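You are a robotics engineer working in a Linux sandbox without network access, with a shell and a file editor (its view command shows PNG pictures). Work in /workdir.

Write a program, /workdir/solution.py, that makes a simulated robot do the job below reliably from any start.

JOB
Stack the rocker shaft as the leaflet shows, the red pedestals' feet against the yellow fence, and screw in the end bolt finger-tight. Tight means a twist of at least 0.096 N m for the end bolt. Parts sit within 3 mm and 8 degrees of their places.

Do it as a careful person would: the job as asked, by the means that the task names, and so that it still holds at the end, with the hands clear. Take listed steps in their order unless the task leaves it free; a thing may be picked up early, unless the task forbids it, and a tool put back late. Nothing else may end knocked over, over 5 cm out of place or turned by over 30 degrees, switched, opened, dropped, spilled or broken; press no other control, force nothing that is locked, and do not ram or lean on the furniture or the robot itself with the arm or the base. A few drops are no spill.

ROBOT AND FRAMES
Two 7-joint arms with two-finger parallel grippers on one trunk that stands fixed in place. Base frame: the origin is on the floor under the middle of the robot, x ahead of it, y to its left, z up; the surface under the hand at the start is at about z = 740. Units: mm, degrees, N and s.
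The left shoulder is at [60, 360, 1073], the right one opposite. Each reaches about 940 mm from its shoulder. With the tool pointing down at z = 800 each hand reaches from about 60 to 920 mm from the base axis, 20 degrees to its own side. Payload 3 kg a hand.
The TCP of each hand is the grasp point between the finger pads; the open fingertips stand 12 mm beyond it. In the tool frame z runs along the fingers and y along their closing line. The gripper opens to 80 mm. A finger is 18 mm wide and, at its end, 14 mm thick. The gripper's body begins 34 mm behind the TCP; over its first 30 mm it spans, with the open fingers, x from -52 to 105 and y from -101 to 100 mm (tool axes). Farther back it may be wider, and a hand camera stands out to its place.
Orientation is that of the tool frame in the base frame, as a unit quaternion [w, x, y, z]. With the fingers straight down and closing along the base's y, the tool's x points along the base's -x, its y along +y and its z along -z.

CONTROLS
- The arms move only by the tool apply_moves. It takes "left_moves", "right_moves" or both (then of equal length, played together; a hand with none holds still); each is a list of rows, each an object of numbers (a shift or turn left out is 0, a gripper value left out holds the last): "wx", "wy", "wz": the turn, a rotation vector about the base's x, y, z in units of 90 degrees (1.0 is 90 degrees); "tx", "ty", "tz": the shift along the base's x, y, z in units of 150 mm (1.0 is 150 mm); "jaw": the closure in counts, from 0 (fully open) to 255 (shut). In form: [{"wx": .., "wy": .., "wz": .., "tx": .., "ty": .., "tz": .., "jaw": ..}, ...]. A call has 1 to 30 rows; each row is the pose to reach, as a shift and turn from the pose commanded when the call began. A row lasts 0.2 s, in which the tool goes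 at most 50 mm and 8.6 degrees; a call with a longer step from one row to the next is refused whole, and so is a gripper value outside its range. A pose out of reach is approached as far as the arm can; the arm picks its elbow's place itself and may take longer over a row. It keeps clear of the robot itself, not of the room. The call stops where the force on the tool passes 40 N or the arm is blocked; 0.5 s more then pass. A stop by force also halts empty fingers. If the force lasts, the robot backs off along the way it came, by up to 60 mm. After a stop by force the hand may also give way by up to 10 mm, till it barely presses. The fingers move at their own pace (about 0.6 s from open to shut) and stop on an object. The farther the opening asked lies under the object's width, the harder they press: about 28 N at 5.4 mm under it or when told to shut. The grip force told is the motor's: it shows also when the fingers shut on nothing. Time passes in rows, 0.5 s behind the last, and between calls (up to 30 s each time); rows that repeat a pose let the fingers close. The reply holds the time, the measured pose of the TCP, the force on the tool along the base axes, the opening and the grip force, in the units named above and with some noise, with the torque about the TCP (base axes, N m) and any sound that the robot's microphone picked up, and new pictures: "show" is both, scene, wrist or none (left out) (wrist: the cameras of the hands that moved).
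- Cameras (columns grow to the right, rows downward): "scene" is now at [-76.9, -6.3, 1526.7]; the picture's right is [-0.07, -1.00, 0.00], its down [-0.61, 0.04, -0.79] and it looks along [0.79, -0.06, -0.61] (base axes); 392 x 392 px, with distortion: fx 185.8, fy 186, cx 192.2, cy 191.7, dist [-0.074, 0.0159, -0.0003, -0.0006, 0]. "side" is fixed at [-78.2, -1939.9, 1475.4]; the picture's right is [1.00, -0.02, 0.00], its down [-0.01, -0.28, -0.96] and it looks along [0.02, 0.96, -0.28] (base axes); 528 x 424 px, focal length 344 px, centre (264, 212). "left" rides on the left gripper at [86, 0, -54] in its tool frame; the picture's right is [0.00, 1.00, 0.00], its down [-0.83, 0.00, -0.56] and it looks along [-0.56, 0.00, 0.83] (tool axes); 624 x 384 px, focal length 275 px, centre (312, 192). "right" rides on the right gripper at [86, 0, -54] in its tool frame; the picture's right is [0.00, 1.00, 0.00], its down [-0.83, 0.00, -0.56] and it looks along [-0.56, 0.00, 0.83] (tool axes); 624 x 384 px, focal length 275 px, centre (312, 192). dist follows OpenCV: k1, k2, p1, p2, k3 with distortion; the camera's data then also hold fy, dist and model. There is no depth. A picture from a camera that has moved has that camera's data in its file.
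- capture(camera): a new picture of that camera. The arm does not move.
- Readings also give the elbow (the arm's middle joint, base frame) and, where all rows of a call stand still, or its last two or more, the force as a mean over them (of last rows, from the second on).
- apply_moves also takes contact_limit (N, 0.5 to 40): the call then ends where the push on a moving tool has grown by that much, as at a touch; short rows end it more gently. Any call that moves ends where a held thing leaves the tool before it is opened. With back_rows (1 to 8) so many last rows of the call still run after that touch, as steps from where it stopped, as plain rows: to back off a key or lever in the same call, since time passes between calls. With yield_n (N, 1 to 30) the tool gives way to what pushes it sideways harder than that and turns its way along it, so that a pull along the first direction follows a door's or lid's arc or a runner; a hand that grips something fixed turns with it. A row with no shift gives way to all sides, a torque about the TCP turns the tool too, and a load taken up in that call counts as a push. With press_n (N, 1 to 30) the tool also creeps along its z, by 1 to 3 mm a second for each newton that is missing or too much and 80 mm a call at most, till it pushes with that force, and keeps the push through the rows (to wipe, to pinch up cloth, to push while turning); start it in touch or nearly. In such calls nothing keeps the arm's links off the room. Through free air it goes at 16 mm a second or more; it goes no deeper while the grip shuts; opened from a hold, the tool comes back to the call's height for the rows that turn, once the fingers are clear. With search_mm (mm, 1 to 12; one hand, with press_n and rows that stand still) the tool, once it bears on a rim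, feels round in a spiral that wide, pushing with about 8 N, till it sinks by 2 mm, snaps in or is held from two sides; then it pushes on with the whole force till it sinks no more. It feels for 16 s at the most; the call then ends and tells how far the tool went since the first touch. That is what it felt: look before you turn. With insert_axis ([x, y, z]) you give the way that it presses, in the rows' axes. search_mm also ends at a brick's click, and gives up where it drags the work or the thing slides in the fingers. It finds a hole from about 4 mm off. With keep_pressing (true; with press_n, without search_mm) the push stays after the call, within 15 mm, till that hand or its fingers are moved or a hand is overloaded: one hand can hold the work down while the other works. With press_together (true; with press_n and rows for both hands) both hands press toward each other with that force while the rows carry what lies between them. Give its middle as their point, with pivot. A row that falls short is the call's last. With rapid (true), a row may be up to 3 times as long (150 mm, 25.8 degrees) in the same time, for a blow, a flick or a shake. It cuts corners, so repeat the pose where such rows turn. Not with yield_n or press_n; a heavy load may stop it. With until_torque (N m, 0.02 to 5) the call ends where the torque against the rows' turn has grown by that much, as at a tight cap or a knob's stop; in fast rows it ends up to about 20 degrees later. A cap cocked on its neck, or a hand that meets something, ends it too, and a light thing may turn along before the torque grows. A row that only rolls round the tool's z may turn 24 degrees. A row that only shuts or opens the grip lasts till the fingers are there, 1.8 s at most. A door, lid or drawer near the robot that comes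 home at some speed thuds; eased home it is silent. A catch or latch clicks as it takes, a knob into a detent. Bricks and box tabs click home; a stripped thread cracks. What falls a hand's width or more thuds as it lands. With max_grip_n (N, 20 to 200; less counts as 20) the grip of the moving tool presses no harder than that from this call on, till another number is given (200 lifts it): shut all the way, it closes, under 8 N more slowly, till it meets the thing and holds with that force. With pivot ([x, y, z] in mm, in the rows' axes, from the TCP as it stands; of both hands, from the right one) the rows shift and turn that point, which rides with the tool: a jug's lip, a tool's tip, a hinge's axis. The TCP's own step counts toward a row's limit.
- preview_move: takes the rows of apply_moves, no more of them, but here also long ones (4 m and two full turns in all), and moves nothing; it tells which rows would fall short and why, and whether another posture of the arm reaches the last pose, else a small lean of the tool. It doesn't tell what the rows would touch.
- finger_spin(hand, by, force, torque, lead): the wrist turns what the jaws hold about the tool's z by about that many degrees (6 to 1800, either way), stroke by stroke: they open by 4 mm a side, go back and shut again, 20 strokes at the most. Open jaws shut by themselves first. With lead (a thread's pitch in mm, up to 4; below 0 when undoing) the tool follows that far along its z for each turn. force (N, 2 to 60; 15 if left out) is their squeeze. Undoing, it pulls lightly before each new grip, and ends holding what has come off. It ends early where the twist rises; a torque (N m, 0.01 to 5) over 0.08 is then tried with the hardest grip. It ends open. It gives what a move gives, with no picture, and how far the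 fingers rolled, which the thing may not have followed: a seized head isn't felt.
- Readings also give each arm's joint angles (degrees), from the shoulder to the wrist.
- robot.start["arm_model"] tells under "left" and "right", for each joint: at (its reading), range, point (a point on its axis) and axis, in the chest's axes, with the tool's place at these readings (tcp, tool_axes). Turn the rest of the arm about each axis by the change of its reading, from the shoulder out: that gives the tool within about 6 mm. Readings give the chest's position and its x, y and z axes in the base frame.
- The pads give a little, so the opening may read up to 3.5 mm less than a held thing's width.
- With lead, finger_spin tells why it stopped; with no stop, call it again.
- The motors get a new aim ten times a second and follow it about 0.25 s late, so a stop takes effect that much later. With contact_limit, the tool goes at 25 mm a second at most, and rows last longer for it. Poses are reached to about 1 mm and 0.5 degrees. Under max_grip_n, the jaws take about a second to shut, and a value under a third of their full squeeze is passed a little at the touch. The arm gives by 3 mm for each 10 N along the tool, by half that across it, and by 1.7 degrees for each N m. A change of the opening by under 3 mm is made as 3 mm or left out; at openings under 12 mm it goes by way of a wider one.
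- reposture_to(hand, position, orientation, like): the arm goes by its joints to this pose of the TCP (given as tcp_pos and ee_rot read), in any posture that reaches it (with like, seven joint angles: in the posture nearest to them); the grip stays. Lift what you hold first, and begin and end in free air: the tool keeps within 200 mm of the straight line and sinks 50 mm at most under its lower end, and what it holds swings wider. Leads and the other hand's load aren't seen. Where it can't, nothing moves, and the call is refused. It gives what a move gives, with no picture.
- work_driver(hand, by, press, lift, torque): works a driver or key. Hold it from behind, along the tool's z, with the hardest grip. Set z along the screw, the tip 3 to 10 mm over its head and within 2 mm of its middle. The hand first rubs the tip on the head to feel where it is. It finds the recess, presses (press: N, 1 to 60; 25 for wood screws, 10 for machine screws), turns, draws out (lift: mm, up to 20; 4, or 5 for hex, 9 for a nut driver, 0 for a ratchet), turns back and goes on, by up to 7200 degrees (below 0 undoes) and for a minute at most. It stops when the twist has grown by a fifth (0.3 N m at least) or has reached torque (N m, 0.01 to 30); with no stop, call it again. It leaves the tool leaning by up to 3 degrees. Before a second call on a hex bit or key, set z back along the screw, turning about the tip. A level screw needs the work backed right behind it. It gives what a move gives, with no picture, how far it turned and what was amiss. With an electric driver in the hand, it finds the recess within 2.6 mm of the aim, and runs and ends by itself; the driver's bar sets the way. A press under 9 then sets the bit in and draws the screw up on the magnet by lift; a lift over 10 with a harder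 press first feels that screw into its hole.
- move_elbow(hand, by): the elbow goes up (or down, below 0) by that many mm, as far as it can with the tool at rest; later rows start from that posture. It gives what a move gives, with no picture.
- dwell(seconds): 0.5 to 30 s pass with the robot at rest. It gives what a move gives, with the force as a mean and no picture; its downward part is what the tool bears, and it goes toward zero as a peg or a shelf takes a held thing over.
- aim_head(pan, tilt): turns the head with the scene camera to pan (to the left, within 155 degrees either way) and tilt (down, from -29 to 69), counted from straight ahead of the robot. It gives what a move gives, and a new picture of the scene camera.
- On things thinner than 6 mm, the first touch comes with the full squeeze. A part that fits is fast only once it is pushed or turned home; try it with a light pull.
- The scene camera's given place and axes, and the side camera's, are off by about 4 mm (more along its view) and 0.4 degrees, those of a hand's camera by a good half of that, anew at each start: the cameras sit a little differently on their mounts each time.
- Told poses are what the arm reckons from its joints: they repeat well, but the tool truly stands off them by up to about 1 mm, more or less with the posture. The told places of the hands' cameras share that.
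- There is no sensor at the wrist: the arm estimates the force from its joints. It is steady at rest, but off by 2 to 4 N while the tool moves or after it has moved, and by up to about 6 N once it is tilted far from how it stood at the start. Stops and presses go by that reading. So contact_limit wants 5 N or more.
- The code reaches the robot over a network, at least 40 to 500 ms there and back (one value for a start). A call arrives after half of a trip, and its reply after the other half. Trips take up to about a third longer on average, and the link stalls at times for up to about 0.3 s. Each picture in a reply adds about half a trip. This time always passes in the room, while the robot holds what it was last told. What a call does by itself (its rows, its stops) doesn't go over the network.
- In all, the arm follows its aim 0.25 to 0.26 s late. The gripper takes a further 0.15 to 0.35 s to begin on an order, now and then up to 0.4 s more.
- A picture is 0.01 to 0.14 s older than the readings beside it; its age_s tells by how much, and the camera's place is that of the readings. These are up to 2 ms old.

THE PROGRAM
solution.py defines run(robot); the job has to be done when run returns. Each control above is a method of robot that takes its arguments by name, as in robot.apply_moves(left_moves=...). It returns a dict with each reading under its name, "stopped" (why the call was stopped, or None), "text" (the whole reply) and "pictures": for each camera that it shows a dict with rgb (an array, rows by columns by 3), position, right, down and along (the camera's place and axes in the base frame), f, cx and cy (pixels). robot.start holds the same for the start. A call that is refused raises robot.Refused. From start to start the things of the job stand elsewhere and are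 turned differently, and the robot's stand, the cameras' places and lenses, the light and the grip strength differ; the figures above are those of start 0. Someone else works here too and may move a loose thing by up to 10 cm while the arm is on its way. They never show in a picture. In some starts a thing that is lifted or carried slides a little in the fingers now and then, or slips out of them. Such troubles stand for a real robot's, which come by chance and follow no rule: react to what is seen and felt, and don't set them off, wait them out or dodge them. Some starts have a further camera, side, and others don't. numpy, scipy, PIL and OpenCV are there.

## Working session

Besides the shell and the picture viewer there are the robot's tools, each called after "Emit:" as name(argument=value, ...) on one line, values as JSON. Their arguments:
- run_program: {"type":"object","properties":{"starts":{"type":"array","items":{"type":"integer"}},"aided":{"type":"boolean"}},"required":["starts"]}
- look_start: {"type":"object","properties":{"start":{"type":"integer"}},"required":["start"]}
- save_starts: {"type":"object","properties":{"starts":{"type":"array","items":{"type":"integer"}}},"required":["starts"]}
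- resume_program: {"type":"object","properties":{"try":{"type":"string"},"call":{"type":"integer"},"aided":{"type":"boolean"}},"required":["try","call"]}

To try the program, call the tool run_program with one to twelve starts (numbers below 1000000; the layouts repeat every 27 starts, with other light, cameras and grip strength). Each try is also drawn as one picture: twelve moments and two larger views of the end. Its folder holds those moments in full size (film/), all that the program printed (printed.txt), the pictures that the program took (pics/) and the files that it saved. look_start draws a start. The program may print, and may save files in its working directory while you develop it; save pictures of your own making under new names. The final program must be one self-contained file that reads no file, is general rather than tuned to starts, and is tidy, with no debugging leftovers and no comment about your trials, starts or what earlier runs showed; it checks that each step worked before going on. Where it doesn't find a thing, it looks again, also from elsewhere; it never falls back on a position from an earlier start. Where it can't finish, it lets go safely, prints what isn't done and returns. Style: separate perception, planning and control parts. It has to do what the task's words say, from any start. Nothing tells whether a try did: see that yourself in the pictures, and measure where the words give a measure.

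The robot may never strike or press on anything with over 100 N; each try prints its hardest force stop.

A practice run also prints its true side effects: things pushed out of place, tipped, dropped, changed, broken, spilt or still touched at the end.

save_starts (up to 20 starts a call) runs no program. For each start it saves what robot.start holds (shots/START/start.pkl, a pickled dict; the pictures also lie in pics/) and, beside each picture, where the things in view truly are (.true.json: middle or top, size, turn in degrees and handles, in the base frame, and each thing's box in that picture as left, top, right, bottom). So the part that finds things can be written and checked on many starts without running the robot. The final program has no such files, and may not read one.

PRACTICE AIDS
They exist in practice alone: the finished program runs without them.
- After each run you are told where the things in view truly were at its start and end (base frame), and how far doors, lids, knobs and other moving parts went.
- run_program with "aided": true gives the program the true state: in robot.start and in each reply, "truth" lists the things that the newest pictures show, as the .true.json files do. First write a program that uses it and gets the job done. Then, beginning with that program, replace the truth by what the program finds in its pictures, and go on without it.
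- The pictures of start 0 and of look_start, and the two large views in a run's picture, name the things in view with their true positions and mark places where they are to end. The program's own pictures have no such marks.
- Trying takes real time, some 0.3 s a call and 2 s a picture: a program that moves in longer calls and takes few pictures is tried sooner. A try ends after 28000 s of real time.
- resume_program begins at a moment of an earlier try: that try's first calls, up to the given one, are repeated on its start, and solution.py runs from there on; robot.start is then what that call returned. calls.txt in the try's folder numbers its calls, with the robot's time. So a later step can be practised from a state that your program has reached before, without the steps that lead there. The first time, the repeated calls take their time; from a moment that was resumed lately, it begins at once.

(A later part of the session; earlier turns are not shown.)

```bash
cd /workdir; sed -n 275,305p src/g_plan.py; cat src/f_reach.py
```

```text
            return None
        load = None if purpose == "drag" else (bulk(thing) - pose[:3]) @ tool_axes(*pose[3:])
        for way in self.ways_up(hand, stops[0]):
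            above = obstacles.trace(model, self.joints[hand], way[::-1], hold.opening, load, least)
            if above:
                down = obstacles.trace(model, above[0], stops, hold.opening, least=least)
                return down and Action(purpose, hand, thing, hold, way[::-1], above[1], entry, pose, down[0])
        return None

    def room_on(self, hand, joints, stops, opening, without=None):
        """The least room on a way through these poses; far below zero if the arm can't follow it."""
        traced = self.obstacles(without).trace(self.models[hand], joints, stops, opening, least=-AMPLE)
        return traced[1] if traced else -AMPLE

    def gripping(self, purpose, thing, grips, obstacles):
        """The actions that take a thing with one of these grips, roughly the safest first."""
        holds = []
        for hand, (rank, (grip, turn, pitch)), margin in product(self.hands_for(thing), enumerate(grips), (14, 7)):
            hold = grip.turned(thing, turn, pitch, opening=min(80, grip.width + margin))
            hold = clear_of_floor(hand, hold, thing)
            pose = hold.pose(thing, MIDDLE_YAW[hand])
            reach = self.models[hand].stretched(pose)[0]
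            if reach > 0 and hold.at[2] < 11.6 and obstacles.hand_room(hand, pose, hold.opening) > -0.01:
                room = obstacles.hand_room(hand, moved(pose, 6 * UP), hold.opening)
                awkward = abs(pose[3] - 1.7 * MIDDLE_YAW[hand]) / 40 + max(0, 60 - reach) / 10
                holds.append((abs(pitch) / 4 - min(room, 6) - margin / 2 + awkward + rank / 100, hand, hold))
        for _, hand, hold in sorted(holds, key=lambda entry: entry[0])[:30]:
            action = self.visit(purpose, hand, thing, hold, obstacles)
            if action:
                yield action


# ======================================================================================================
# Planning: what an arm reaches and what it would touch
# ======================================================================================================

SIDE = {"left": 1, "right": -1}
# Boxes in the right tool's frame that hold the gripper's body, its rounded ends, its plug, its camera with
# the bracket, and the handle on the wrist.  The left hand is its mirror image.
BODY_BOXES = np.array([((-22, 22), (-85, 85), (-108, -34)), ((-9, 9), (-89, 89), (-95, -47)),
                       ((-52, -22), (-17, 17), (-78, -38)), ((77, 106), (-14, 14), (-76, -44)),
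                       ((22, 85), (-8, 8), (-108, -66)), ((-38, 38), (-90, 0), (-146, -106))], float)
BODY_ROUNDING = np.array([0, 13, 0, 0, 0, 0])     # by which each box grows all round
FINGER_GAP, BODY_GAP, ARM_GAP = 1.2, 4.0, 6.0  # what each should keep from anything
WRIST_HEIGHT, WRIST_OFFSET, ARM_LENGTH = 212.0, 88.0, 716.0
OTHER_ARM = 340.0  # from the middle plane to an arm that is parked
AMPLE = 30.0       # more room than this isn't counted


class ArmModel:
    """The kinematics of one arm.  Like the robot, it follows a path with the least change of its joints."""

    def __init__(self, start, hand):
        model, chest = start["arm_model"][hand], np.array(start["chest axes"], float).T
        origin = np.array(start["chest position"], float)
        self.hand, self.zero, self.limits = hand, np.array(model["at"]), np.array(model["range"]) + [4, -4]
        self.limits[3, 0] = 34  # the elbow stays bent
        self.points, self.tcp = (np.array(model[name]) @ chest.T + origin for name in ("point", "tcp"))
        self.shoulder = self.points[1]
        self.lines = np.array([unit(chest @ axis) for axis in model["axis"]])
        self.axes = Rotation.from_matrix(chest @ np.array(model["tool_axes"]).T).as_matrix()
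        self.inward = -SIDE[hand] * np.sign(self.lines[5, 1])
        self.forward = np.sign(self.lines[4] @ (self.points[5] - self.points[3]))

    def frames(self, joints):
        turns = Rotation.from_rotvec(self.lines * (joints - self.zero)[:, None], degrees=True).as_matrix()
        turn, shift, points, lines = np.eye(3), np.zeros(3), [], []
        for point, line, own in zip(self.points, self.lines, turns):
            points.append(turn @ point + shift)
            lines.append(turn @ line)
            turn = turn @ own
            shift = points[-1] - turn @ point
        return turn @ self.tcp + shift, turn @ self.axes, np.array(points), np.array(lines)

    def follow(self, joints, pose):
        """The joints with which it arrives at a nearby pose, and spheres that hold the arm there; None if it can't."""
        goal, free = tool_axes(*pose[3:]), np.ones(7)
        for _ in range(14):
            tcp, axes, points, lines = self.frames(joints)
            turn = goal @ axes.T
            miss = np.r_[(pose[:3] - tcp) / 300, (turn - turn.T)[[2, 0, 1], [1, 2, 0]] / 2]
            if np.abs(miss).max() < 0.004:
                return joints, self.spheres(pose, points[5], -self.forward * lines[4], self.inward * lines[5])
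            slopes = np.vstack([np.cross(lines, tcp - points).T / 300, lines.T]) * free
            change = slopes.T @ np.linalg.solve(slopes @ slopes.T + 0.0005 * np.eye(6), miss)
            joints = np.clip(joints + np.degrees(change) / max(1, np.abs(change).max() / 0.4), *self.limits.T)
            free[3:5] = [joints[k] not in self.limits[k] for k in (3, 4)]  # the other joints make up for one at its stop
        return None

    def along(self, joints, stops, about=(0, 0, 0)):
        """The poses of a way through these stops, each with what `follow` tells of it.  It ends where the arm fails."""
        for start, end in zip(stops, stops[1:]):
            for pose in between(start, end, 25, 15, about):
                reached = self.follow(joints, pose)
                yield pose, reached
                if reached is None:
                    return
                joints = reached[0]

    def stretched(self, pose):
        """How much reach it has to spare at a far pose, and spheres that roughly hold the arm there."""
        along = tool_axes(*pose[3:])[:, 2]
        top = pose[:3] - WRIST_HEIGHT * along
        across = unit(np.cross(along, self.shoulder - top))
        wrist = top + WRIST_OFFSET * np.cross(across, along)
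        spheres = self.spheres(pose, wrist, unit(self.shoulder - wrist), -SIDE[self.hand] * across)
        return ARM_LENGTH - np.linalg.norm(self.shoulder - wrist), spheres

    @staticmethod
    def spheres(pose, wrist, back, inward):
        forearm = np.array([(0, 0), (0, 45), (0, 78), (70, 85), (140, 70), (210, 15), (280, 0), (384, 0)]) @ [back, inward]
        flange = tool_point(pose, np.outer([125, 165, 205, 245], -UP))
        return np.vstack([wrist + forearm, flange]), np.array([55, 56, 52, 42, 44, 62, 60, 110, 47, 46, 46, 48])


def mirrored(boxes):
    return np.stack([boxes[:, 0], -boxes[:, 1, ::-1], boxes[:, 2]], 1)


def hand_boxes(hand, opening):
    """Boxes that hold the fingers (the first six) and the rest of the hand, and the gap that each should keep."""
    finger = np.array(FINGER_BOXES, float) + [[0], [opening / 2], [0]]
    boxes = np.vstack([finger, mirrored(finger), BODY_BOXES if hand == "right" else mirrored(BODY_BOXES)])
    return boxes, np.r_[[FINGER_GAP] * 6, BODY_GAP + BODY_ROUNDING]


def hand_depths(hand, pose, opening):
    """How far each box of the hand, with its gap, reaches below the TCP."""
    boxes, gaps = hand_boxes(hand, opening)
    return (boxes * -tool_axes(*pose[3:])[2][:, None]).max(2).sum(1) + gaps


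def bulk(thing):
    return thing.world({RACK: RACK_BULK, STAND: STAND_BULK}.get(thing.kind, thing.kind).cloud)


def leaflet_bulk(feet):
    """Points on the faces of the leaflets, and some way behind them."""
    rises = np.outer(np.arange(0, LEAFLET_HEIGHT + 1, 11), [LEAFLET_LEAN, 0, 1])
    faces = np.c_[feet[::2], np.full(len(feet[::2]), TABLE)][:, None] + rises
    return np.vstack([faces.reshape(-1, 3), *(faces[::2, ::2].reshape(-1, 3) + [depth, 0, 0] for depth in (20, 40, 60))])


def fine_bulk(stand, feet):
    """Points on the fence and on the leaflets behind it, so close together that no corner of the hand fits between them."""
    feet = feet[np.abs(feet[:, 1] - stand.place[1]) < 250]
    faces = np.c_[feet, np.full(len(feet), TABLE)][:, None] + np.outer(np.arange(0, LEAFLET_HEIGHT, 3), [LEAFLET_LEAN, 0, 1])
    fence = [along_outline(FENCE, z, 3)[0] for z in np.arange(PLATE_TOP, FENCE_TOP, 3)]
    return np.vstack([faces.reshape(-1, 3), stand.world(np.vstack(fence))])


class Obstacles:
    """Things as points, with the table and the other arm.  Room is what is left beyond the gaps to be kept."""

    def __init__(self, clouds, table=TABLE, other_arm=OTHER_ARM):
        self.points, self.table, self.other_arm = np.vstack(clouds), table, other_arm
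        self.tree = cKDTree(self.points)

    def hand_room(self, hand, pose, opening):
        axes = tool_axes(*pose[3:])
        boxes, gaps = hand_boxes(hand, opening)
        near = (self.points[self.tree.query_ball_point(pose[:3] - 70 * axes[:, 2], 145)] - pose[:3]) @ axes
        beyond = np.abs(near[:, None] - boxes.mean(2)) - np.ptp(boxes, axis=2) / 2
        distances = np.linalg.norm(np.maximum(beyond, 0), axis=2) + np.minimum(beyond.max(2), 0)
        return min((distances - gaps).min(initial=AMPLE), pose[2] - hand_depths(hand, pose, opening).max() - self.table)

    def arm_room(self, hand, centres, radii):
        distances = np.min([self.tree.query(centres)[0], centres[:, 2] - self.table, SIDE[hand] * centres[:, 1] + self.other_arm], 0)
        room = (distances - radii).min() - ARM_GAP
        return min(room, 2.5 * room)  # the arm can't be squeezed past anything, as the hand can

    def distance(self, points):
        return self.tree.query(points)[0].min()

    def let_slide(self, points, shift):
        """Whether a thing with these points can slide so far."""
        return min(self.distance(points + share * shift) for share in np.linspace(0.05, 1, 20)) > min(3, self.distance(points) - 1)

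    def trace(self, model, joints, stops, opening, load=None, least=-0.01, about=(0, 0, 0)):
        """The joints at the end of a way through these poses and the least room on it; None if that is under `least`.

        `load` holds points of a carried thing in the tool frame."""
        room = AMPLE
        for pose, reached in model.along(joints, stops, about):
            if reached is None:
                return None
            joints, spheres = reached
            room = min(room, self.arm_room(model.hand, *spheres), self.hand_room(model.hand, pose, opening))
            if load is not None:
                room = min(room, self.distance(tool_point(pose, load)) - BODY_GAP)
            if room < least:
                return None
        return joints, room
```

```bash
cd /workdir; cat src/i_task.py
```

```text
# ======================================================================================================
# Control: the job
# ======================================================================================================

# From where each camera looks down on its half of the table, and with what opening of the fingers.
SURVEY = (((560, 200, 1150), 80), ((730, 200, 1150), 14), ((700, 60, 1160), 45))
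SECOND_SURVEY = (((560, 400, 1150), 80), ((760, 400, 1160), 80), ((500, 40, 1150), 80))
NUDGES = ((0, 0, 0), (-2, 0, 0), (2, 0, 0), (0, 2, 0), (0, -2, 0), (-4, 0, 0), (4, 0, 0))
TAPS = ((-4.5, 0, 0), (0, 0, 0), *(rot_z(angle) @ [reach, 0, 0] for reach in (1.8, 3.4) for angle in (0, 180, 60, 240, 120, 300)))
BOLT_TORQUE, BOLT_LEAD, FIRST_TURN = 0.18, 1.25, 120.0
BOLT_RUN = 7.0  # how far it sinks from its first turn to its seat
BOLT_GRIP = 8.0  # how far the fingertips reach down its head
ASKEW = 3.5  # degrees from which a stacked part is turned straight
MOST_ACTIONS, MOST_SURVEYS = 24, 8  # for one step of the leaflet
MOST_DOUBTS = 3  # parts in a row that may be hidden on their seats


class ChangeOfPlan(Exception):
    """A closer look has corrected what was known."""


class Setback(ChangeOfPlan):
    """Something isn't as it was thought to be, so the whole table needs a new look."""


class Stuck(Exception):
    """The job can't be finished."""


def expect(condition, trouble):
    if not condition:
        raise Setback(trouble)


def caution(room, more=0):
    """Options for a move that leaves this much room.  In a squeeze the hand may brush past something."""
    return dict(contact_limit=(18 if room < -0.5 else 10) + more) if room < 6 else {}


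def parking(hand):
    return np.array([560, 500 * SIDE[hand], 1090, -180 * SIDE[hand], -CAMERA_TILT, 0])


class Job:
    """One arm works at a time, while the other waits at its side of the table."""

    def __init__(self, robot):
        self.arms = {hand: Arm(robot, hand) for hand in HANDS}
        self.models = {hand: ArmModel(robot.start, hand) for hand in HANDS}
        self.scene = self.planner = None
        self.arm = None    # the one at work
        self.held = None   # the part in its fingers, and the hold
        self.gripped = None  # the picture of that part as it was gripped
        self.refuted = []  # spots at which a close look showed nothing
        self.unseen = None  # a part that got lost over the shaft's end
        self.doubts = 0     # how many parts in a row haven't been seen on their seats
        self.askew = {}     # parts on the shaft that aren't known to be straight, with their turns as last seen
        self.outdated = True  # whether the table needs a new look
        self.bolted = False

    @property
    def to_do(self):
        return [*STACK[len(self.scene.stack) if self.scene else 0:], BOLT][:0 if self.bolted else None]

    @property
    def hands(self):
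        """Both, the one at work first."""
        return sorted(HANDS, key=lambda hand: self.arm is not self.arms[hand])

    @property
    def crooked(self):
        return [thing for thing, turn in self.askew.items() if abs(turn) > 2 * ASKEW]

    def work(self):
        for hand, arm in self.arms.items():
            arm.move(np.r_[parking(hand)[:2], 1120, arm.pose[3:]], parking(hand))
        while self.to_do:
            self.do_step()
        self.use(None)
        if self.crooked:
            raise Stuck("a part on the shaft stays askew")

    def do_step(self):
        """Fit the next part."""
        (kind, *later), surveys = self.to_do, 0
        for _ in range(MOST_ACTIONS):
            try:
                if not self.outdated:
                    self.act(kind)
                elif surveys < MOST_SURVEYS:
                    surveys += 1
                    self.survey()
            except ChangeOfPlan as trouble:
                self.note(trouble)
                self.recover()
            if self.to_do == later:
                return
        raise Stuck(f"the {kind.name} doesn't get to its place")

    def note(self, trouble):
        print(f"Trouble: {trouble}.")
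        self.outdated |= isinstance(trouble, Setback)

    def act(self, kind):
        action, failed = self.planner.next_action(kind), self.planner.failed
        if action is None:
            failed.clear()
            raise Setback(f"there is no way to get at the {kind.name}")
        self.use(action.hand)
        self.to_post()
        failed.append(action.pose)
        {"stack": self.stack, "carry": self.carry, "drag": self.drag}[action.purpose](action, self.approach(action))
        failed.pop()

    # ---- getting about ----

    def use(self, hand):
        if self.arm and self.arm.hand != hand:
            self.arm.move(parking(self.arm.hand))
        self.arm = self.arms.get(hand)

    def to_post(self):
        """Go straight to the post, and undo any drift of the arm's posture."""
        arm = self.arm
        post, posture = self.planner.post(arm.hand), self.planner.postures[arm.hand]
        if np.abs(arm.pose - post).max() > 0.5:
            expect(arm.move(post), "the hand was stopped before its post")
        if np.abs(arm.joints - posture).max() > 7:
            arm.move(moved(post, 45 * UP))
            arm.reposture(posture)
            arm.move(post)
        self.planner.joints[arm.hand] = arm.joints

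    def go_home(self, more=0):
        arm = self.arm
        way, room = self.planner.way_home(arm.hand, arm.joints, arm.pose, arm.opening, self.planner.obstacles())
        step = CARRY_STEP if self.held else FREE_STEP
        expect(arm.move(*way[:2], step=step, **caution(room, more)) and arm.move(*way[2:], step=step), "the way back is blocked")
        self.to_post()

    def recover(self):
        """Get the working hand back to its post, empty."""
        for more in (0, 0, 7, 14, 20) if self.arm and self.planner else ():
            try:
                if self.held and self.arm.opening < self.held[1].width - 8:
                    self.held = None
                self.go_home(more)
                return self.held and self.put_aside()
            except ChangeOfPlan as trouble:
                self.note(trouble)
        if self.planner:
            raise Stuck("the hand doesn't get free")

    def let_go(self):
        """Put down what is held and take the hands away, as far as that still goes."""
        with suppress(Stuck, self.arms["left"].robot.Refused):
            self.recover()
            self.use(None)
        if self.held:
            self.arm.move(at_height(self.arm.pose, TABLE), step=10, contact_limit=6)
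            self.arm.set_opening(self.held[1].opening)
            self.arm.move(at_height(self.arm.pose, TRANSIT), contact_limit=10)

    # ---- looking ----

    def look_down(self, place, opening, pitch=-CAMERA_TILT):
        arm = self.arm
        arm.move(hand_pose(place, (-180 * SIDE[arm.hand], pitch, 0), CAMERA_PLACE), opening=opening, rest=3, look=True)
        return arm.view()

    def look_over_table(self, stations):
        if self.planner:
            self.to_post()
        views = [self.look_down(np.multiply(place, [1, SIDE[self.arm.hand], 1]), opening) for place, opening in stations]
        if not self.arm.mount_error.any():
            self.arm.mount_error[:] = calibrate_mount(views)
        return views

    def survey(self):
        """Find the stand and all that is still to go onto it."""
        views, close = [], {}
        for hand in self.hands:
            self.use(hand)
            views += self.look_over_table(SURVEY)
            stand = find_stand(views)
            if stand is None:
                views += self.look_over_table(SECOND_SURVEY)
                stand = find_stand(views)
            expect(stand, "the stand isn't seen")
            close[hand] = [self.look_down(stand.place + [ahead, 0, SHAFT_TOP + 123], 80, -25) for ahead in (-15, 45)]
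            views += close[hand]
        if self.scene is None or np.linalg.norm((stand.place - self.scene.stand.place)[:2]) > 10:
            self.place_stand(stand, views, close)
        if not self.map_table(views):
            for hand in self.hands:
                self.use(hand)
                views += self.look_over_table(SECOND_SURVEY)
            self.map_table(views)
        self.account_for_unseen()
        self.outdated = False

    def account_for_unseen(self):
        """A part that was lost sight of at the shaft has gone onto it, unless it is back on the table."""
        thing = self.unseen
        if thing and sum(other.kind is thing.kind for other in self.scene.things) < self.to_do.count(thing.kind):
            self.scene.stack.append(thing)
            self.unseen = None

    def place_stand(self, rough, views, close):
        ends = {hand: find_shaft_end(close[hand], rough) for hand in HANDS}
        expect(all(end is not None for end in ends.values()), "the shaft's end isn't seen")
        stand = settle_stand(views, rough, np.mean(list(ends.values()), 0))
        stack = self.scene.stack if self.scene else []
        for thing in stack:
            thing.place, thing.yaw = np.r_[stand.place[:2], thing.place[2]], stand.yaw
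        self.scene = Scene(stand, ends, stack)
        self.planner = Planner(self.models, self.scene)

    def map_table(self, views):
        """Tells whether all that is wanted was found."""
        scene = self.scene
        table_map = TableMap(views, scene.stand, sum(thing.kind.height for thing in scene.stack))
        surroundings, scene.leaflets = find_surroundings(table_map)
        scene.spots = table_spots(surroundings)
        scene.things = find_things(table_map, surroundings, self.to_do, self.refuted)
        return sum(thing.kind is not RACK for thing in scene.things) >= len(self.to_do)

    def relocate(self, thing, views):
        """Correct a part's pose by close views of it.  Tells how far it was off, in mm or half degrees; None if it isn't seen."""
        found = on_table(views, thing)
        if found is None:
            return None
        turn = 0 if thing.kind.round and thing.upright else abs(wrap(found.yaw - thing.yaw))
        off = max(np.linalg.norm(found.middle - thing.middle), turn / 2, abs(found.tilt - thing.tilt))
        thing.place, thing.yaw, thing.tilt, thing.spin = found.place, found.yaw, found.tilt, found.spin
        return off

    def check_neighbours(self, thing, view):
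        for other in self.scene.things:
            if other is not thing and other.kind is not RACK and np.linalg.norm(other.place - thing.place) < 90:
                found, score = confirm([view], other)
                if score > other.kind.sure:
                    other.place, other.yaw = found.place, found.yaw

    def check_hold(self):
        """Look at the held part; the hold in which it truly is."""
        (thing, hold), arm = self.held, self.arm
        level = np.array([0, 0, 0, 180, hold.pitch, 0])
        found = in_hand(self.gripped.as_from(level), arm.view().as_from(level), hold.part(thing.kind, level))
        expect(found, "it isn't seen in the fingers")
        self.held = thing, hold.as_found(found, level, arm.opening)
        return self.held[1]

    # ---- taking and leaving ----

    def approach(self, action):
        """Bring the hand over its part, looking at it twice on the way down.  Returns the pose at the part."""
        arm, thing, hold, dragged = self.arm, action.thing, action.hold, action.purpose == "drag"
        expect(arm.move(*action.way[1:-1], opening=hold.opening), "the hand was stopped on its way")
        # A part may be hidden from here if it lies in a corner, or if it was missed before and then found there again.
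        hidden = dragged or any(np.linalg.norm(spot - thing.spot) < 6 for spot in self.refuted)
        pose, views, room = action.pose, [], action.room
        for stop in (0, 1):
            expect(arm.move(moved(pose, action.entry[stop]), rest=1, look=True, **caution(room)), "the hand touched something")
            views.append(arm.view())
            off = self.relocate(thing, views)
            if off is None:
                self.refuted.append(thing.spot)
                expect(hidden, f"the {thing.kind.name} isn't where it was")
            if stop == 0:
                self.check_neighbours(thing, views[0])
            pose = hold.pose(thing, action.pose[3])
            ahead = [arm.pose, *(moved(pose, shift) for shift in action.entry[stop + 1:]), pose]
            room = self.planner.room_on(arm.hand, arm.joints, ahead, hold.opening, thing)
            # A way into a corner has no room to spare, so it is kept to unless the part is well off.
            bearable = dragged and (room > SQUEEZE - 1 or np.linalg.norm(pose[:3] - action.pose[:3]) < 4)
            if (off or 0) > 16 or (room < -1 and not bearable):
                raise ChangeOfPlan(f"the {thing.kind.name} needs another approach")
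        arm.settle(moved(pose, action.entry[2]), **caution(room))
        return pose

    def grasp(self, action, pose):
        arm, thing, hold = self.arm, action.thing, action.hold
        arm.move(pose, step=4, contact_limit=8)
        expect(np.linalg.norm(arm.pose[:3] - pose[:3]) < 2, "the fingers landed on something")
        if abs(arm.set_opening(0, look=action.purpose == "stack") - hold.width) > 3.5:
            arm.set_opening(hold.opening)
            raise Setback("the fingers didn't close on it")
        self.scene.things.remove(thing)
        self.held, self.gripped = (thing, hold), action.purpose == "stack" and arm.view()
        self.take_along([moved(pose, NEAR * UP)], step=10)

    def take_along(self, stops, step=CARRY_STEP, **options):
        arrived = self.arm.move(*stops, step=step, **options)
        expect(self.arm.opening > self.held[1].width - 8, "it slipped out of the fingers")
        expect(arrived, "the hand was stopped with its load")

    def release(self):
        self.arm.set_opening(self.held[1].opening)
        self.held = None

    def set_down(self, target, way):
        """Follow this way with the held part, leave it at the end and see how it lies."""
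        arm, (*_, hover, pose) = self.arm, way
        self.take_along(way[:-1])
        arm.move(moved(pose, 14 * UP), step=15, contact_limit=10)
        arm.move(moved(pose, -UP), step=2, contact_limit=5)
        if arm.pose[2] - pose[2] > 9:
            self.scene.spots = self.scene.spots[np.linalg.norm(self.scene.spots - target.spot, axis=1) > 70]
            raise Setback("the place for it isn't free")
        self.release()
        self.leave(target, hover)

    def leave(self, thing, *above):
        self.scene.things.append(thing)
        self.arm.move(moved(self.arm.pose, LIFT_OFF * UP), step=7, contact_limit=10)
        self.arm.move(*above, rest=1, look=True)
        expect(self.relocate(thing, [self.arm.view()]) is not None, f"the {thing.kind.name} isn't where it was left")
        self.go_home()

    def put_aside(self):
        found = self.planner.putting_aside(self.arm.hand, *self.held)
        if found is None:
            raise Stuck("there is no free place on the table")
        self.set_down(*found)

    def carry(self, action, pose):
        self.grasp(action, pose)
        self.set_down(action.target, action.onward)

    def drag(self, action, pose):
        arm, thing = self.arm, action.thing
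        for limit in (5, 9, 13):  # a stop that comes too early may be the hand brushing the fence
            touched = not arm.move(moved(pose, -6 * UP), step=1.5, contact_limit=limit)
            if arm.pose[2] < pose[2] + 3.5:
                break
        expect((touched or action.hold.push is not None) and np.linalg.norm(arm.pose[:3] - pose[:3]) < 7, "the fingertip didn't land on it")
        pressed, shift = moved(arm.pose, -0.8 * UP), action.onward[1][:3] - action.onward[0][:3]
        arm.move(pressed, moved(pressed, shift), step=5, contact_limit=20)
        self.scene.things.remove(thing)
        self.leave(replace(thing, place=thing.place + (arm.pose - pressed)[:3] * [1, 1, 0]))

    # ---- the shaft ----

    def stack(self, action, pose):
        arm, kind = self.arm, action.thing.kind
        self.grasp(action, pose)
        self.take_along(action.way[::-1], rest=1, look=True)
        self.planner.joints[arm.hand] = arm.joints
        hold = self.check_hold()
        plan = hold.is_like(action.hold, kind) and self.planner.threading(arm.hand, kind, hold)
        if not plan:
            raise ChangeOfPlan("it has slid in the fingers")
        if kind is BOLT:
            self.screw_in(plan)
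            self.go_home()
        else:
            self.thread(plan)
            self.scene.stack.append(plan.target)
            self.lower(plan, hold)
            self.check_seat(plan)
        self.check_stack(self.scene.stack if self.to_do == [BOLT] else self.scene.stack[-1:])
        self.go_home()

    def thread(self, plan):
        """Get the held part onto the shaft, feeling round for it if it lands on the shaft's end."""
        arm, self.unseen = self.arm, plan.target
        self.take_along([at_height(plan.above, TRANSIT), plan.above])
        for nudge in NUDGES:
            arm.settle(moved(plan.above, nudge))
            arm.move(moved(plan.on, nudge), step=4, contact_limit=12)
            threaded = arm.pose[2] < max(plan.on[2] + 1.2, plan.above[2] - ABOVE - 6)
            if threaded:
                break
            self.take_along([at_height(arm.pose, plan.above[2])])
        self.unseen = None
        expect(threaded, "it doesn't go onto the shaft")

    def lower(self, plan, hold):
        """Swing the hand round to the front, take the part down the shaft and let go of it."""
        arm = self.arm
        stages = [(pose, dict(about=hold.at)) for pose in plan.swing]
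        if plan.on[2] - plan.release[2] > 12:
            stages.append((moved(plan.release, 10 * UP), dict(step=15, contact_limit=20)))
        for pose, options in stages:
            for retry in range(3):
                if arm.move(pose, **options):
                    break
                if self.held and (retry or abs(arm.opening - hold.width) > 2):
                    self.release()  # it has come loose, or it jams: the shaft guides it down
        arm.move(plan.release, step=2.5, contact_limit=8)
        if self.held:
            self.release()
        arm.move(plan.away, step=15)

    def check_seat(self, plan):
        for rise in (0, 15):
            self.arm.move(moved(plan.away, rise * UP), rest=1, look=True)
            found = on_shaft(self.arm.view(), plan.target)
            if found and abs(found.place[2] - plan.target.place[2]) < 4:
                self.doubts = 0
                return
        self.doubts += 1
        if self.doubts > MOST_DOUBTS:
            raise Stuck("the last parts aren't seen on their seats")

    def look_at_stack(self, things):
        """Note which of these parts don't point the right way."""
        for thing in things:
            found = thing.kind in SQUARING and on_shaft(self.arm.view(), thing)
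            if found:
                self.askew[thing] = found.yaw - thing.yaw
                if abs(self.askew[thing]) < ASKEW:
                    del self.askew[thing]

    def check_stack(self, unchecked):
        """See that these parts point the right way, and turn those that don't once a hand can get at them."""
        stack = self.scene.stack
        self.askew = {thing: 0.0 for thing in unchecked if thing.kind in SQUARING} | self.askew
        self.look_at_stack(stack[-3:])
        for index, thing in enumerate(stack):  # upward, as a part takes those on it along when it turns
            for attempt in range(4):
                way = thing in self.askew and self.way_to_square(thing)
                if not way:
                    break
                if attempt:
                    self.square(SQUARING[thing.kind], way)
                    del self.askew[thing]
                else:
                    self.face_stack(way[-1], SQUARING[thing.kind].opening)
                self.look_at_stack(stack[index:index + (3 if attempt else 1)])

    def way_to_square(self, thing):
        """Changes hands if the one at work finds none."""
        for hand in self.hands:
            way = self.planner.squaring(hand, thing, self.askew[thing])
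            if way:
                if hand != self.arm.hand:
                    self.go_home()
                    self.use(hand)
                    self.to_post()
                return way
        return None

    def face_stack(self, pose, opening):
        arm = self.arm
        if arm.pose[4] > -55 or self.planner.room_on(arm.hand, arm.joints, [arm.pose, pose], opening) < 0:
            self.go_home()
        expect(arm.move(pose, opening=opening, rest=1, look=True), "the hand was stopped before the stack")

    def square(self, hold, way):
        arm = self.arm
        self.face_stack(way[0], hold.opening)
        arm.settle(way[0])
        arm.move(*way[1:-1], step=3, contact_limit=7)
        if hold.width < hold.opening:
            arm.set_opening(hold.width)
            arm.set_opening(hold.opening)
        arm.move(way[-1], step=15, rest=1, look=True)

    def find_hole(self, above):
        """Tap the shaft's end with the bolt's tip, first on its rim, till the tip sinks in."""
        arm, heights = self.arm, []
        for nudge in TAPS:
            self.take_along([at_height(arm.pose, above[2])])
            arm.settle(moved(above, nudge))
            arm.move(moved(arm.pose, -(ABOVE + 7) * UP), step=1.5, contact_limit=6)
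            heights.append(arm.measured()[0][2])
            if heights[-1] < max(heights) - 1.3:
                return
        raise Setback("it doesn't go into its hole")

    def catch_thread(self):
        """Give the bolt its first turn without letting go, and try it with a light pull."""
        arm = self.arm
        arm.move(arm.pose, rest=2, press_n=5)
        arm.move(arm.pose - [0, 0, 0, FIRST_TURN, 0, 0], turn=12, press_n=5)
        arm.take_measured_pose()
        seated = arm.pose
        arm.move(moved(seated, 7 * UP), step=1, contact_limit=6)
        expect(arm.measured()[0][2] < seated[2] + 1.5, "its thread doesn't catch")
        arm.move(moved(seated, -UP), step=1, contact_limit=6)
        return seated[2]

    def screw_in(self, plan):
        """It is tight when it has twice in a row stood the twist, and its head is then felt to be all the way down."""
        arm, stalls = self.arm, 0
        self.take_along([at_height(plan.above, TRANSIT), plan.above])
        self.find_hole(plan.above)
        caught = self.catch_thread()
        self.held = None
        for _ in range(9):
            stalls = stalls + 1 if "torque" in (arm.spin(1080, BOLT_TORQUE, BOLT_LEAD) or "") else 0
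            if stalls == 2:
                break
            if stalls:  # the last twist is given with the fingers well down on the head
                arm.move(at_height(arm.pose, caught - BOLT_RUN - 1), step=1.5, contact_limit=6)
        arm.move(at_height(arm.pose, caught + BOLT_GRIP + 5), step=10)
        arm.set_opening(0)
        arm.move(at_height(arm.pose, caught - BOLT_RUN), step=1.5, contact_limit=6)
        self.bolted = stalls == 2 and caught + BOLT_GRIP - arm.pose[2] > BOLT_RUN - 2.5
        arm.move(moved(arm.pose, 30 * UP), step=10)
        if not self.bolted:
            raise Stuck("the bolt doesn't tighten on its seat")


def run(robot):
    job = Job(robot)
    try:
        job.work()
        print("Done: the shaft is stacked and its end bolt is tight.")
    except (Stuck, robot.Refused) as trouble:
        job.let_go()
        undone = [f"fit the {kind.name}" for kind in job.to_do] + [f"straighten a {thing.kind.name}" for thing in job.crooked]
        print(f"Stopped because {trouble}. Not done: {', '.join(undone) or 'take the hands away'}.")
```

```bash
cd /workdir; cat t53.py; cat t54.py; cat t55.py; cat x_first.py; cat build.sh; cat lg.sh
```

```text
from rp import *
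P,V=replay(sys.argv[1],int(sys.argv[2])); sc=P.scene
for t in P.cornered():
  if t.kind is SPRING:
    print(t.place); fixed=P.obstacles(t,parts=False); t0=time.time()
    A=list(islice(P.dragging(t,fixed),6)); print('time',time.time()-t0)
    fine=Obstacles([fixed.points,fine_bulk(sc.stand,sc.leaflets)])
    for room,h,hold in sorted(list(P.pressings.values())[-1],key=lambda e:-e[0])[:8]:
        pose=hold.pose(t,MIDDLE_YAW[h]); m=P.models[h]; reach,sp=m.stretched(pose)
        print(round(room,1),h,pose,round(hold.opening),'reach',round(reach,1),'arm',round(fine.arm_room(h,*sp),1),'push',hold.push,'flaw',round(hold.flaw,1),why(fine,h,pose,hold.opening))
    for a in A: print('  act',a.hand,a.pose,round(a.room,1),a.entry[1],a.target.place-t.place,a.joints.round(),[(b.kind.name,b.place.round()) for b in P.in_the_way(a)])
import t47,rp,sys
from sol import *
P,V=rp.replay(sys.argv[1],int(sys.argv[2]))
for t in P.cornered():
    if t.kind is SPRING: t47.diag(P,t,2)
from rp import *
import t47
P,V=replay('038_start75',1); sc=P.scene; h='right'; m=P.models[h]
t=[t for t in P.cornered() if t.kind is SPRING][0]
coarse=P.obstacles(t,parts=False); fine=Obstacles([coarse.points,fine_bulk(sc.stand,sc.leaflets)])
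def room_at(pose,op):
    reach,sp=m.stretched(pose); return min(2*reach-2,fine.hand_room(h,pose,op),fine.arm_room(h,*sp))
for ang in (20,10,0,-10,-20,-30,-40):
    way=rot_z(ang)@[0,-1,0]
    def cost(v):
        hold=pushing_hold(t,way[None],*v); pose=hold.pose(t,72)
        return hold.flaw-min(room_at(pose,hold.opening),room_at(moved(pose,40*hold.push),hold.opening))
    best=min((minimize(cost,np.array([180+ang,p,-57,80.]),method='Nelder-Mead',options=dict(initial_simplex=np.array([180+ang,p,-57,80.])+np.r_[np.zeros((1,4)),4*np.eye(4)],maxfev=250)) for p in (-25,0)),key=lambda r:r.fun)
    hold=pushing_hold(t,way[None],*best.x); pose=hold.pose(t,72)
    a=P.visit('drag',h,t,hold,fine,-30)
    print(ang,round(-best.fun,1),pose,round(hold.opening),hold.push,a and why(fine,h,pose,hold.opening,m,a.joints),'| end',why(fine,h,moved(pose,40*hold.push),80))
    if a and ang in (20,-10):
        on=[pose,moved(pose,35*hold.push),moved(pose,35*hold.push+20*UP)]; e=fine.trace(m,a.joints,on,80,least=-30)
        print('    home',e and (e[1],P.way_home(h,e[0],on[-1],80,coarse)))
        for way in list(P.ways_up(h,on[-1]))[:10]: print('       ',t47.first_bad(coarse,m,h,e[0],way,80,-2)[0][:150])
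_act=Job.act
def act(self,kind):
    if not any(t.kind is SPRING and t.place[0]>self.scene.stand.place[0]+55 and abs(t.place[1]-self.scene.stand.place[1])<95 for t in self.scene.things) or G['t']>900: raise Stuck('test over')
    _act(self,kind)
Job.act=act
#!/bin/bash
cd /workdir; cat src/*.py "$@" > solution.py; cat src/*.py > sol.py
#!/bin/bash
# compact log
sed -E 's/np.float64|array|np.int64//g; s/[()]//g; s/ +/ /g; s/\[ /[/g; s/ ,/,/g; s/ \]/]/g; s/, /,/g; s/\.,/,/g; s/\.\]/]/g; s/stopped in row//; s/apply_moves//; s/the commanded pose.*//; s/ hand:/:/; s/'"'"'//g' /workdir/runs/$1/log.txt
```

```bash
cd /workdir; cat src/a_base.py src/b_parts.py src/h_arm.py
```

```text
"""Stack a rocker shaft as its leaflet shows and screw in the end bolt.

Each part is found with the hand cameras, picked up and threaded onto the top of the shaft.  The hand
then swings round the part, which the shaft keeps level, until it reaches in from the front, and so
can take the part all the way down to its seat.

Units are mm, degrees and N.  A hand pose is [x, y, z, yaw, pitch, roll]: with no angle the fingers
point down and the camera is on the robot's side; a negative pitch swings the camera upward, and a
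roll lifts one finger above the other.
"""
from contextlib import suppress
from copy import copy
from dataclasses import dataclass, replace
from functools import cached_property, partial
from itertools import chain, islice, product

import cv2
import numpy as np
from scipy.optimize import least_squares, minimize
from scipy.spatial import ConvexHull, cKDTree
from scipy.spatial.transform import Rotation

# ======================================================================================================
# Geometry
# ======================================================================================================

HANDS = ("left", "right")
UP = np.array([0.0, 0.0, 1.0])


def rot_x(angle):
    c, s = np.cos(np.radians(angle)), np.sin(np.radians(angle))
    return np.array([[1, 0, 0], [0, c, -s], [0, s, c]])


def rot_y(angle):
    c, s = np.cos(np.radians(angle)), np.sin(np.radians(angle))
    return np.array([[c, 0, s], [0, 1, 0], [-s, 0, c]])


def rot_z(angle):
    c, s = np.cos(np.radians(angle)), np.sin(np.radians(angle))
    return np.array([[c, -s, 0], [s, c, 0], [0, 0, 1]])


def wrap(angle):
    return (angle + 180) % 360 - 180


def tool_axes(yaw, pitch, roll):
    return rot_z(yaw) @ rot_x(roll) @ rot_y(180 - pitch)


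def hand_pose(point, angles, at=(0, 0, 0)):
    """The hand pose that puts the tool-frame point `at` on `point`."""
    return np.r_[np.asarray(point, float) - tool_axes(*angles) @ np.asarray(at, float), angles]


def tool_point(pose, at):
    return pose[:3] + np.asarray(at, float) @ tool_axes(*pose[3:]).T


def unit(vector):
    return np.asarray(vector, float) / np.linalg.norm(vector)


def at_height(pose, z):
    return np.r_[pose[:2], z, pose[3:]]


def moved(pose, shift):
    return np.r_[pose[:3] + shift, pose[3:]]


def between(start, end, step, turn, about=(0, 0, 0)):
    """Poses from `start` (left out) to `end`, the tool-frame point `about` going in a straight line."""
    a, b = tool_point(start, about), tool_point(end, about)
    angles = end[3:] - start[3:]
    count = int(np.ceil(max(np.linalg.norm(b - a) / step, np.abs(angles).sum() / turn, 1)))
    return [hand_pose(a + (b - a) * k, start[3:] + angles * k, about) for k in np.arange(1, count + 1) / count]


def circle(radius, count=24):
    """A regular polygon whose sides touch the circle."""
    angles = np.arange(count) * 2 * np.pi / count
    return radius / np.cos(np.pi / count) * np.c_[np.cos(angles), np.sin(angles)]


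def rectangle(x0, x1, y0, y1):
    return np.array([[x0, y0], [x1, y0], [x1, y1], [x0, y1]], float)


def prism(outline, bottom, top):
    return np.vstack([np.c_[outline, np.full(len(outline), z)] for z in (bottom, top)])


def grid(*axes):
    return np.stack(np.meshgrid(*axes, indexing="ij"), -1).reshape(-1, len(axes)).astype(float)


def span(reach, step):
    return np.arange(-reach, reach + step / 2, step)


def along_outline(outline, z, spacing, closed=True):
    """Points on a level outline, with their tangents."""
    corners = np.c_[np.asarray(outline, float), np.full(len(outline), z)]
    points, tangents = [], []
    for a, b in zip(corners, np.roll(corners, -1, 0) if closed else corners[1:]):
        length = np.linalg.norm(b - a)
        count = max(1, round(length / spacing))
        points.append(a + (np.arange(count)[:, None] + 0.5) / count * (b - a))
        tangents.append(np.tile((b - a) / length, (count, 1)))
    return np.vstack(points), np.vstack(tangents)


def joined(*pieces):
    return tuple(np.concatenate(column) for column in zip(*pieces))


# ======================================================================================================
# The parts, the stand and the leaflet's order
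# ======================================================================================================

TABLE = 740.0
BORE_RADIUS = 7.1


@dataclass(frozen=True, eq=False)
class Kind:
    """A kind of thing.  Its frame has the origin under the bore and is turned as it sits in the stack."""
    name: str
    colour: str
    height: float
    slabs: tuple        # level prisms: outline (anticlockwise), bottom, top
    rods: tuple = ()    # level cylinders: one end, the other, radius
    bore: float = BORE_RADIUS
    round: bool = False
    falls: tuple = ()   # the other ways in which it can lie: tilt, spin
    sure: float = 0.42  # from this score on, a match of its edges leaves no doubt

    @cached_property
    def hulls(self):
        return [ConvexHull(outline).equations for outline, _, _ in self.slabs]

    @cached_property
    def corners(self):
        rods = [np.add(end, radius * way) for *ends, radius in self.rods for end in ends for way in np.r_[np.eye(3), -np.eye(3)]
                if abs(way @ np.subtract(*ends)) < 1e-6]
        return np.vstack([prism(*slab) for slab in self.slabs] + rods + [[0, 0, 0], [0, 0, self.height]])

    @cached_property
    def cloud(self):
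        """Points all over its surface."""
        pieces = [self.corners]
        for hull, (outline, bottom, top) in zip(self.hulls, self.slabs):
            heights = np.linspace(bottom, top, 2 + int((top - bottom) / 12))
            inner = grid(*(np.arange(low, high, 8) for low, high in zip(outline.min(0), outline.max(0))))
            inner = inner[(inner @ hull[:, :2].T + hull[:, 2]).max(1) < 0]
            pieces += [along_outline(outline, z, 4)[0] for z in heights] + [prism(inner, bottom, top)]
        return np.vstack(pieces)

    @cached_property
    def rims(self):
        return [along_outline(outline, top, 2.5) for outline, _, top in self.slabs]


def disc(name, colour, radius, height, chamfer):
    return Kind(name, colour, height, ((circle(radius), chamfer, height - chamfer),), round=True)


ROCKER_TAIL = np.array([[-8.8, -9], [-2.2, -35.8], [3.9, -38.9], [8.6, -33.9], [6.2, -27.6], [9, -9]])
ROCKER_ARM = np.array([[8.7, 9], [5.2, 20], [-5.2, 20], [-8.7, 9]])
ROCKER_RODS = (((-5.5, 24, 7), (5.5, 24, 7), 4.4), ((6, 24, 7), (14, 24, 7), 2), ((-16, 24, 7), (-11, 24, 7), 2),
               ((-10.5, 24, 7), (-6, 24, 7), 4.8))
HEXAGON = circle(1, 6)[::-1, ::-1]
PEDESTAL_NOSE = 13 * np.array([[np.cos(angle), np.sin(angle)] for angle in np.radians(np.linspace(104, 256, 11))])

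BLACK_ROCKER = Kind("black rocker", "any", 14, ((circle(12.45), 0.8, 13.2), (ROCKER_TAIL, 2.2, 11.8), (ROCKER_ARM, 2.7, 11.3)),
                    ROCKER_RODS, bore=6.8, falls=((180, 180), (90, 180), (90, 0)))
SILVER_ROCKER = replace(BLACK_ROCKER, name="silver rocker")
PEDESTAL = Kind("red pedestal", "red", 18, ((np.r_[PEDESTAL_NOSE, [[23, -19], [30, -19], [30, 19], [23, 19]]], 0, 18),),
                falls=((90, 0), (90, 103.8)), sure=0.62)
BANJO = Kind("brass banjo", "brass", 10, ((circle(13.45), 0.7, 9.3),),
             (((-19, 0, 5), (-14, 0, 5), 4.4), ((-28.5, 0, 5), (-20, 0, 5), 2.8)))
SPRING = replace(disc("blue spring", "blue", 10.3, 20, 1.2), bore=7.4, falls=((90, 0),))
RING = disc("copper ring", "copper", 11.5, 5, 0.7)
WASHER = disc("black washer", "grey", 14, 4, 0.5)
BOLT = Kind("end bolt", "grey", 22, ((circle(11.8), 9.8, 12.2), (HEXAGON * 8.3, 12.2, 20.6), (HEXAGON * 7.2, 21.85, 21.9)),
            (((0, 0, 3), (0, 0, 9.5), 3.8), ((0, 0, 0), (0, 0, 2.5), 2.3)), bore=0, falls=((109, 0), (102, 30), (44, 0), (44, 20), (44, 40), (180, 0)), sure=0.39)
RACK = Kind("rack", "wood", 12, ((rectangle(-24, 24, -98, 98), 0, 12),), bore=0)
RACK_TOP = 14.0
PEGS = np.array([[0, y, 24.0] for y in (-75, -25, 25, 75)])  # where the rack carries a part

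HALF_STACK = (BLACK_ROCKER, PEDESTAL, SILVER_ROCKER, SPRING, SILVER_ROCKER, PEDESTAL, BLACK_ROCKER)
STACK = (*HALF_STACK, RING, BANJO, RING, *HALF_STACK, WASHER)

# The stand, about the shaft's axis with x toward the fence; heights are above the table.
SHAFT_RADIUS, SHAFT_TOP, COLLAR_TOP, FENCE_TOP, PLATE_TOP = 7.0, 282.0, 34.0, 270.0, 8.0
PLATE = rectangle(-59, 59, -59, 59)
FENCE = rectangle(30.5, 41, -20, 20)
LEAFLET_HEIGHT, LEAFLET_LEAN = 275.0, 0.56  # it leans back by this much for each mm up
SHAFT_END = Kind("shaft", "grey", 0, ((circle(SHAFT_RADIUS), -1.3, -1.2),), (((0, 0, -30), (0, 0, -2), SHAFT_RADIUS),), bore=4.0)
STAND = Kind("stand", "grey", FENCE_TOP, ((PLATE, 0, PLATE_TOP), (FENCE, PLATE_TOP, FENCE_TOP - 1)), bore=0)
# All that the hand must keep clear of on the stand and on the rack.
STAND_BULK = Kind("stand", "grey", SHAFT_TOP, (
    (1.025 * PLATE, 0, 10.5), (FENCE, 0, FENCE_TOP), (circle(SHAFT_RADIUS, 8), 0, SHAFT_TOP), (rectangle(-28, 30, -27, 27), 0, 29),
    (rectangle(41, 57, -4, 4), 0, 70), *((circle(6, 6) + corner, 0, 15) for corner in 0.83 * PLATE)))
RACK_BULK = Kind("rack", "wood", RACK_TOP, ((RACK.slabs[0][0], 0, RACK_TOP), *((circle(8, 8) + peg[:2], 0, 28) for peg in PEGS)))


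@dataclass(eq=False)
class Thing:
    kind: Kind
    place: np.ndarray
    yaw: float = 0.0
    tilt: float = 0.0
    spin: float = 0.0

    @property
    def axes(self):
        return rot_z(self.yaw) @ rot_y(self.tilt) @ rot_z(self.spin)

    @property
    def middle(self):
        return self.world(self.kind.height / 2 * UP)

    @property
    def floor(self):
        return round(self.world(self.kind.corners)[:, 2].min())

    @property
    def spot(self):
        return np.r_[self.middle[:2], self.floor]

    @property
    def upright(self):
        return abs(self.tilt) < 25

    @property
    def leaning(self):
        """Whether it is the bolt, resting on its tip and its flange."""
        return self.kind is BOLT and 25 < self.tilt < 70

    @property
    def on_its_head(self):
        return self.kind is BOLT and self.tilt > 170

    def world(self, points):
        return np.asarray(points, float) @ self.axes.T + self.place


def resting(kind, spot, yaw, tilt=0.0, spin=0.0):
    """A thing that lies with its middle over this spot."""
    thing = Thing(kind, np.zeros(3), yaw, tilt, spin) if tilt else Thing(kind, np.zeros(3), wrap(yaw + spin))
    return replace(thing, place=spot - np.r_[thing.middle[:2], thing.world(kind.corners)[:, 2].min()])


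@dataclass
class Scene:
    """What is known of the table."""
    stand: Thing
    shaft_ends: dict             # where each hand finds the middle of the shaft's end
    stack: list                  # what sits on the shaft
    things: list = None          # what lies about
    leaflets: np.ndarray = None  # points along their feet
    spots: np.ndarray = None     # places on the table top, well away from its edges

    @property
    def seat(self):
        return TABLE + COLLAR_TOP + sum(thing.kind.height for thing in self.stack)

# ======================================================================================================
# Control: one arm
# ======================================================================================================

FREE_STEP, CARRY_STEP, TURN_STEP = 45.0, 30.0, 8.0  # per row of a call


class Arm:
    """Moves one hand through poses and keeps track of its readings."""

    def __init__(self, robot, hand):
        self.robot, self.hand = robot, hand
        self.reply = robot.start
        self.mount_error = np.zeros(6)
        self.pose = np.zeros(6)
        self.take_measured_pose()

    def reading(self, name):
        return np.array(self.reply[f"{self.hand}_{name}"], float)

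    @property
    def opening(self):
        return float(self.reading("grip_width"))

    @property
    def joints(self):
        return self.reading("joint angles")

    def measured(self):
        axes = Rotation.from_quat(np.roll(self.reading("ee_rot"), -1)).as_matrix()
        yaw = self.pose[3] + wrap(np.degrees(np.arctan2(-axes[0, 1], axes[1, 1])) - self.pose[3])
        pitch, roll = np.degrees([np.arctan2(-axes[2, 0], -axes[2, 2]), np.arcsin(axes[2, 1])])
        return np.r_[self.reading("tcp_pos"), yaw, pitch, roll], axes

    def take_measured_pose(self):
        self.pose, self.axes = self.measured()

    def play(self, poses, opening=None, look=False, **options):
        """Run one row for each pose.  Tells whether the hand got to the end."""
        for first in range(0, len(poses), 30):
            chunk, rows = poses[first:first + 30], []
            for pose in chunk:
                turn = Rotation.from_matrix(tool_axes(*pose[3:]) @ self.axes.T).as_rotvec(degrees=True)
                values = np.r_[(pose[:3] - self.pose[:3]) / 150, turn / 90]
                rows.append(dict(zip(("tx", "ty", "tz", "wx", "wy", "wz"), map(float, values))))
                if opening is not None:
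                    rows[-1]["jaw"] = float(np.clip(255 * (1 - opening / 80), 0, 255))
            show = "wrist" if look and first + 30 >= len(poses) else "none"
            self.reply = self.robot.apply_moves(**{self.hand + "_moves": rows}, show=show, **options)
            began = self.pose
            self.pose, self.axes = chunk[-1].copy(), tool_axes(*chunk[-1][3:])
            miss = self.measured()[0] - self.pose
            if self.reply["stopped"] or np.linalg.norm(miss[:3]) > 7 or np.abs(miss[3:]).max() > 4:
                place = self.reading("tcp_pos")
                self.pose = min([began, *chunk], key=lambda pose: np.linalg.norm(pose[:3] - place))
                self.take_measured_pose()
                return False
        return True

    def move(self, *stops, step=FREE_STEP, turn=TURN_STEP, about=(0, 0, 0), rest=0, **options):
        poses = [self.pose]
        for stop in stops:
            poses += between(poses[-1], stop, step, turn, about)
        return self.play(poses[1:] + poses[-1:] * rest, **options)

    def settle(self, pose, **options):
        """In free air, take out what is left between the measured pose and this one."""
        self.take_measured_pose()
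        return self.move(pose, rest=1, **options)

    def set_opening(self, opening, look=False):
        self.play([self.pose], opening, look)
        return self.opening

    def reposture(self, joints):
        """Take the posture that is nearest to these joints, if the robot finds a way to."""
        orientation = np.roll(Rotation.from_matrix(self.axes).as_quat(), 1)
        with suppress(self.robot.Refused):
            self.reply = self.robot.reposture_to(hand=self.hand, position=self.pose[:3].tolist(),
                                                 orientation=orientation.tolist(), like=joints.tolist())
            self.take_measured_pose()

    def spin(self, angle, torque, lead):
        """Screw in what is between the fingers.  Tells why that stopped early, if it did."""
        wrist = self.joints[6]
        self.reply = self.robot.finger_spin(hand=self.hand, by=angle, force=15, torque=torque, lead=lead)
        self.pose = self.pose + [0, 0, 0, SIDE[self.hand] * (self.joints[6] - wrist), 0, 0]
        self.take_measured_pose()
        return self.reply["stopped"]

    def view(self):
        """The picture of the last reply, or else a new one."""
        if self.hand not in (self.reply.get("pictures") or {}):
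            self.play([self.pose], look=True)
        return View(self.reply, self.hand, self.mount_error)
```

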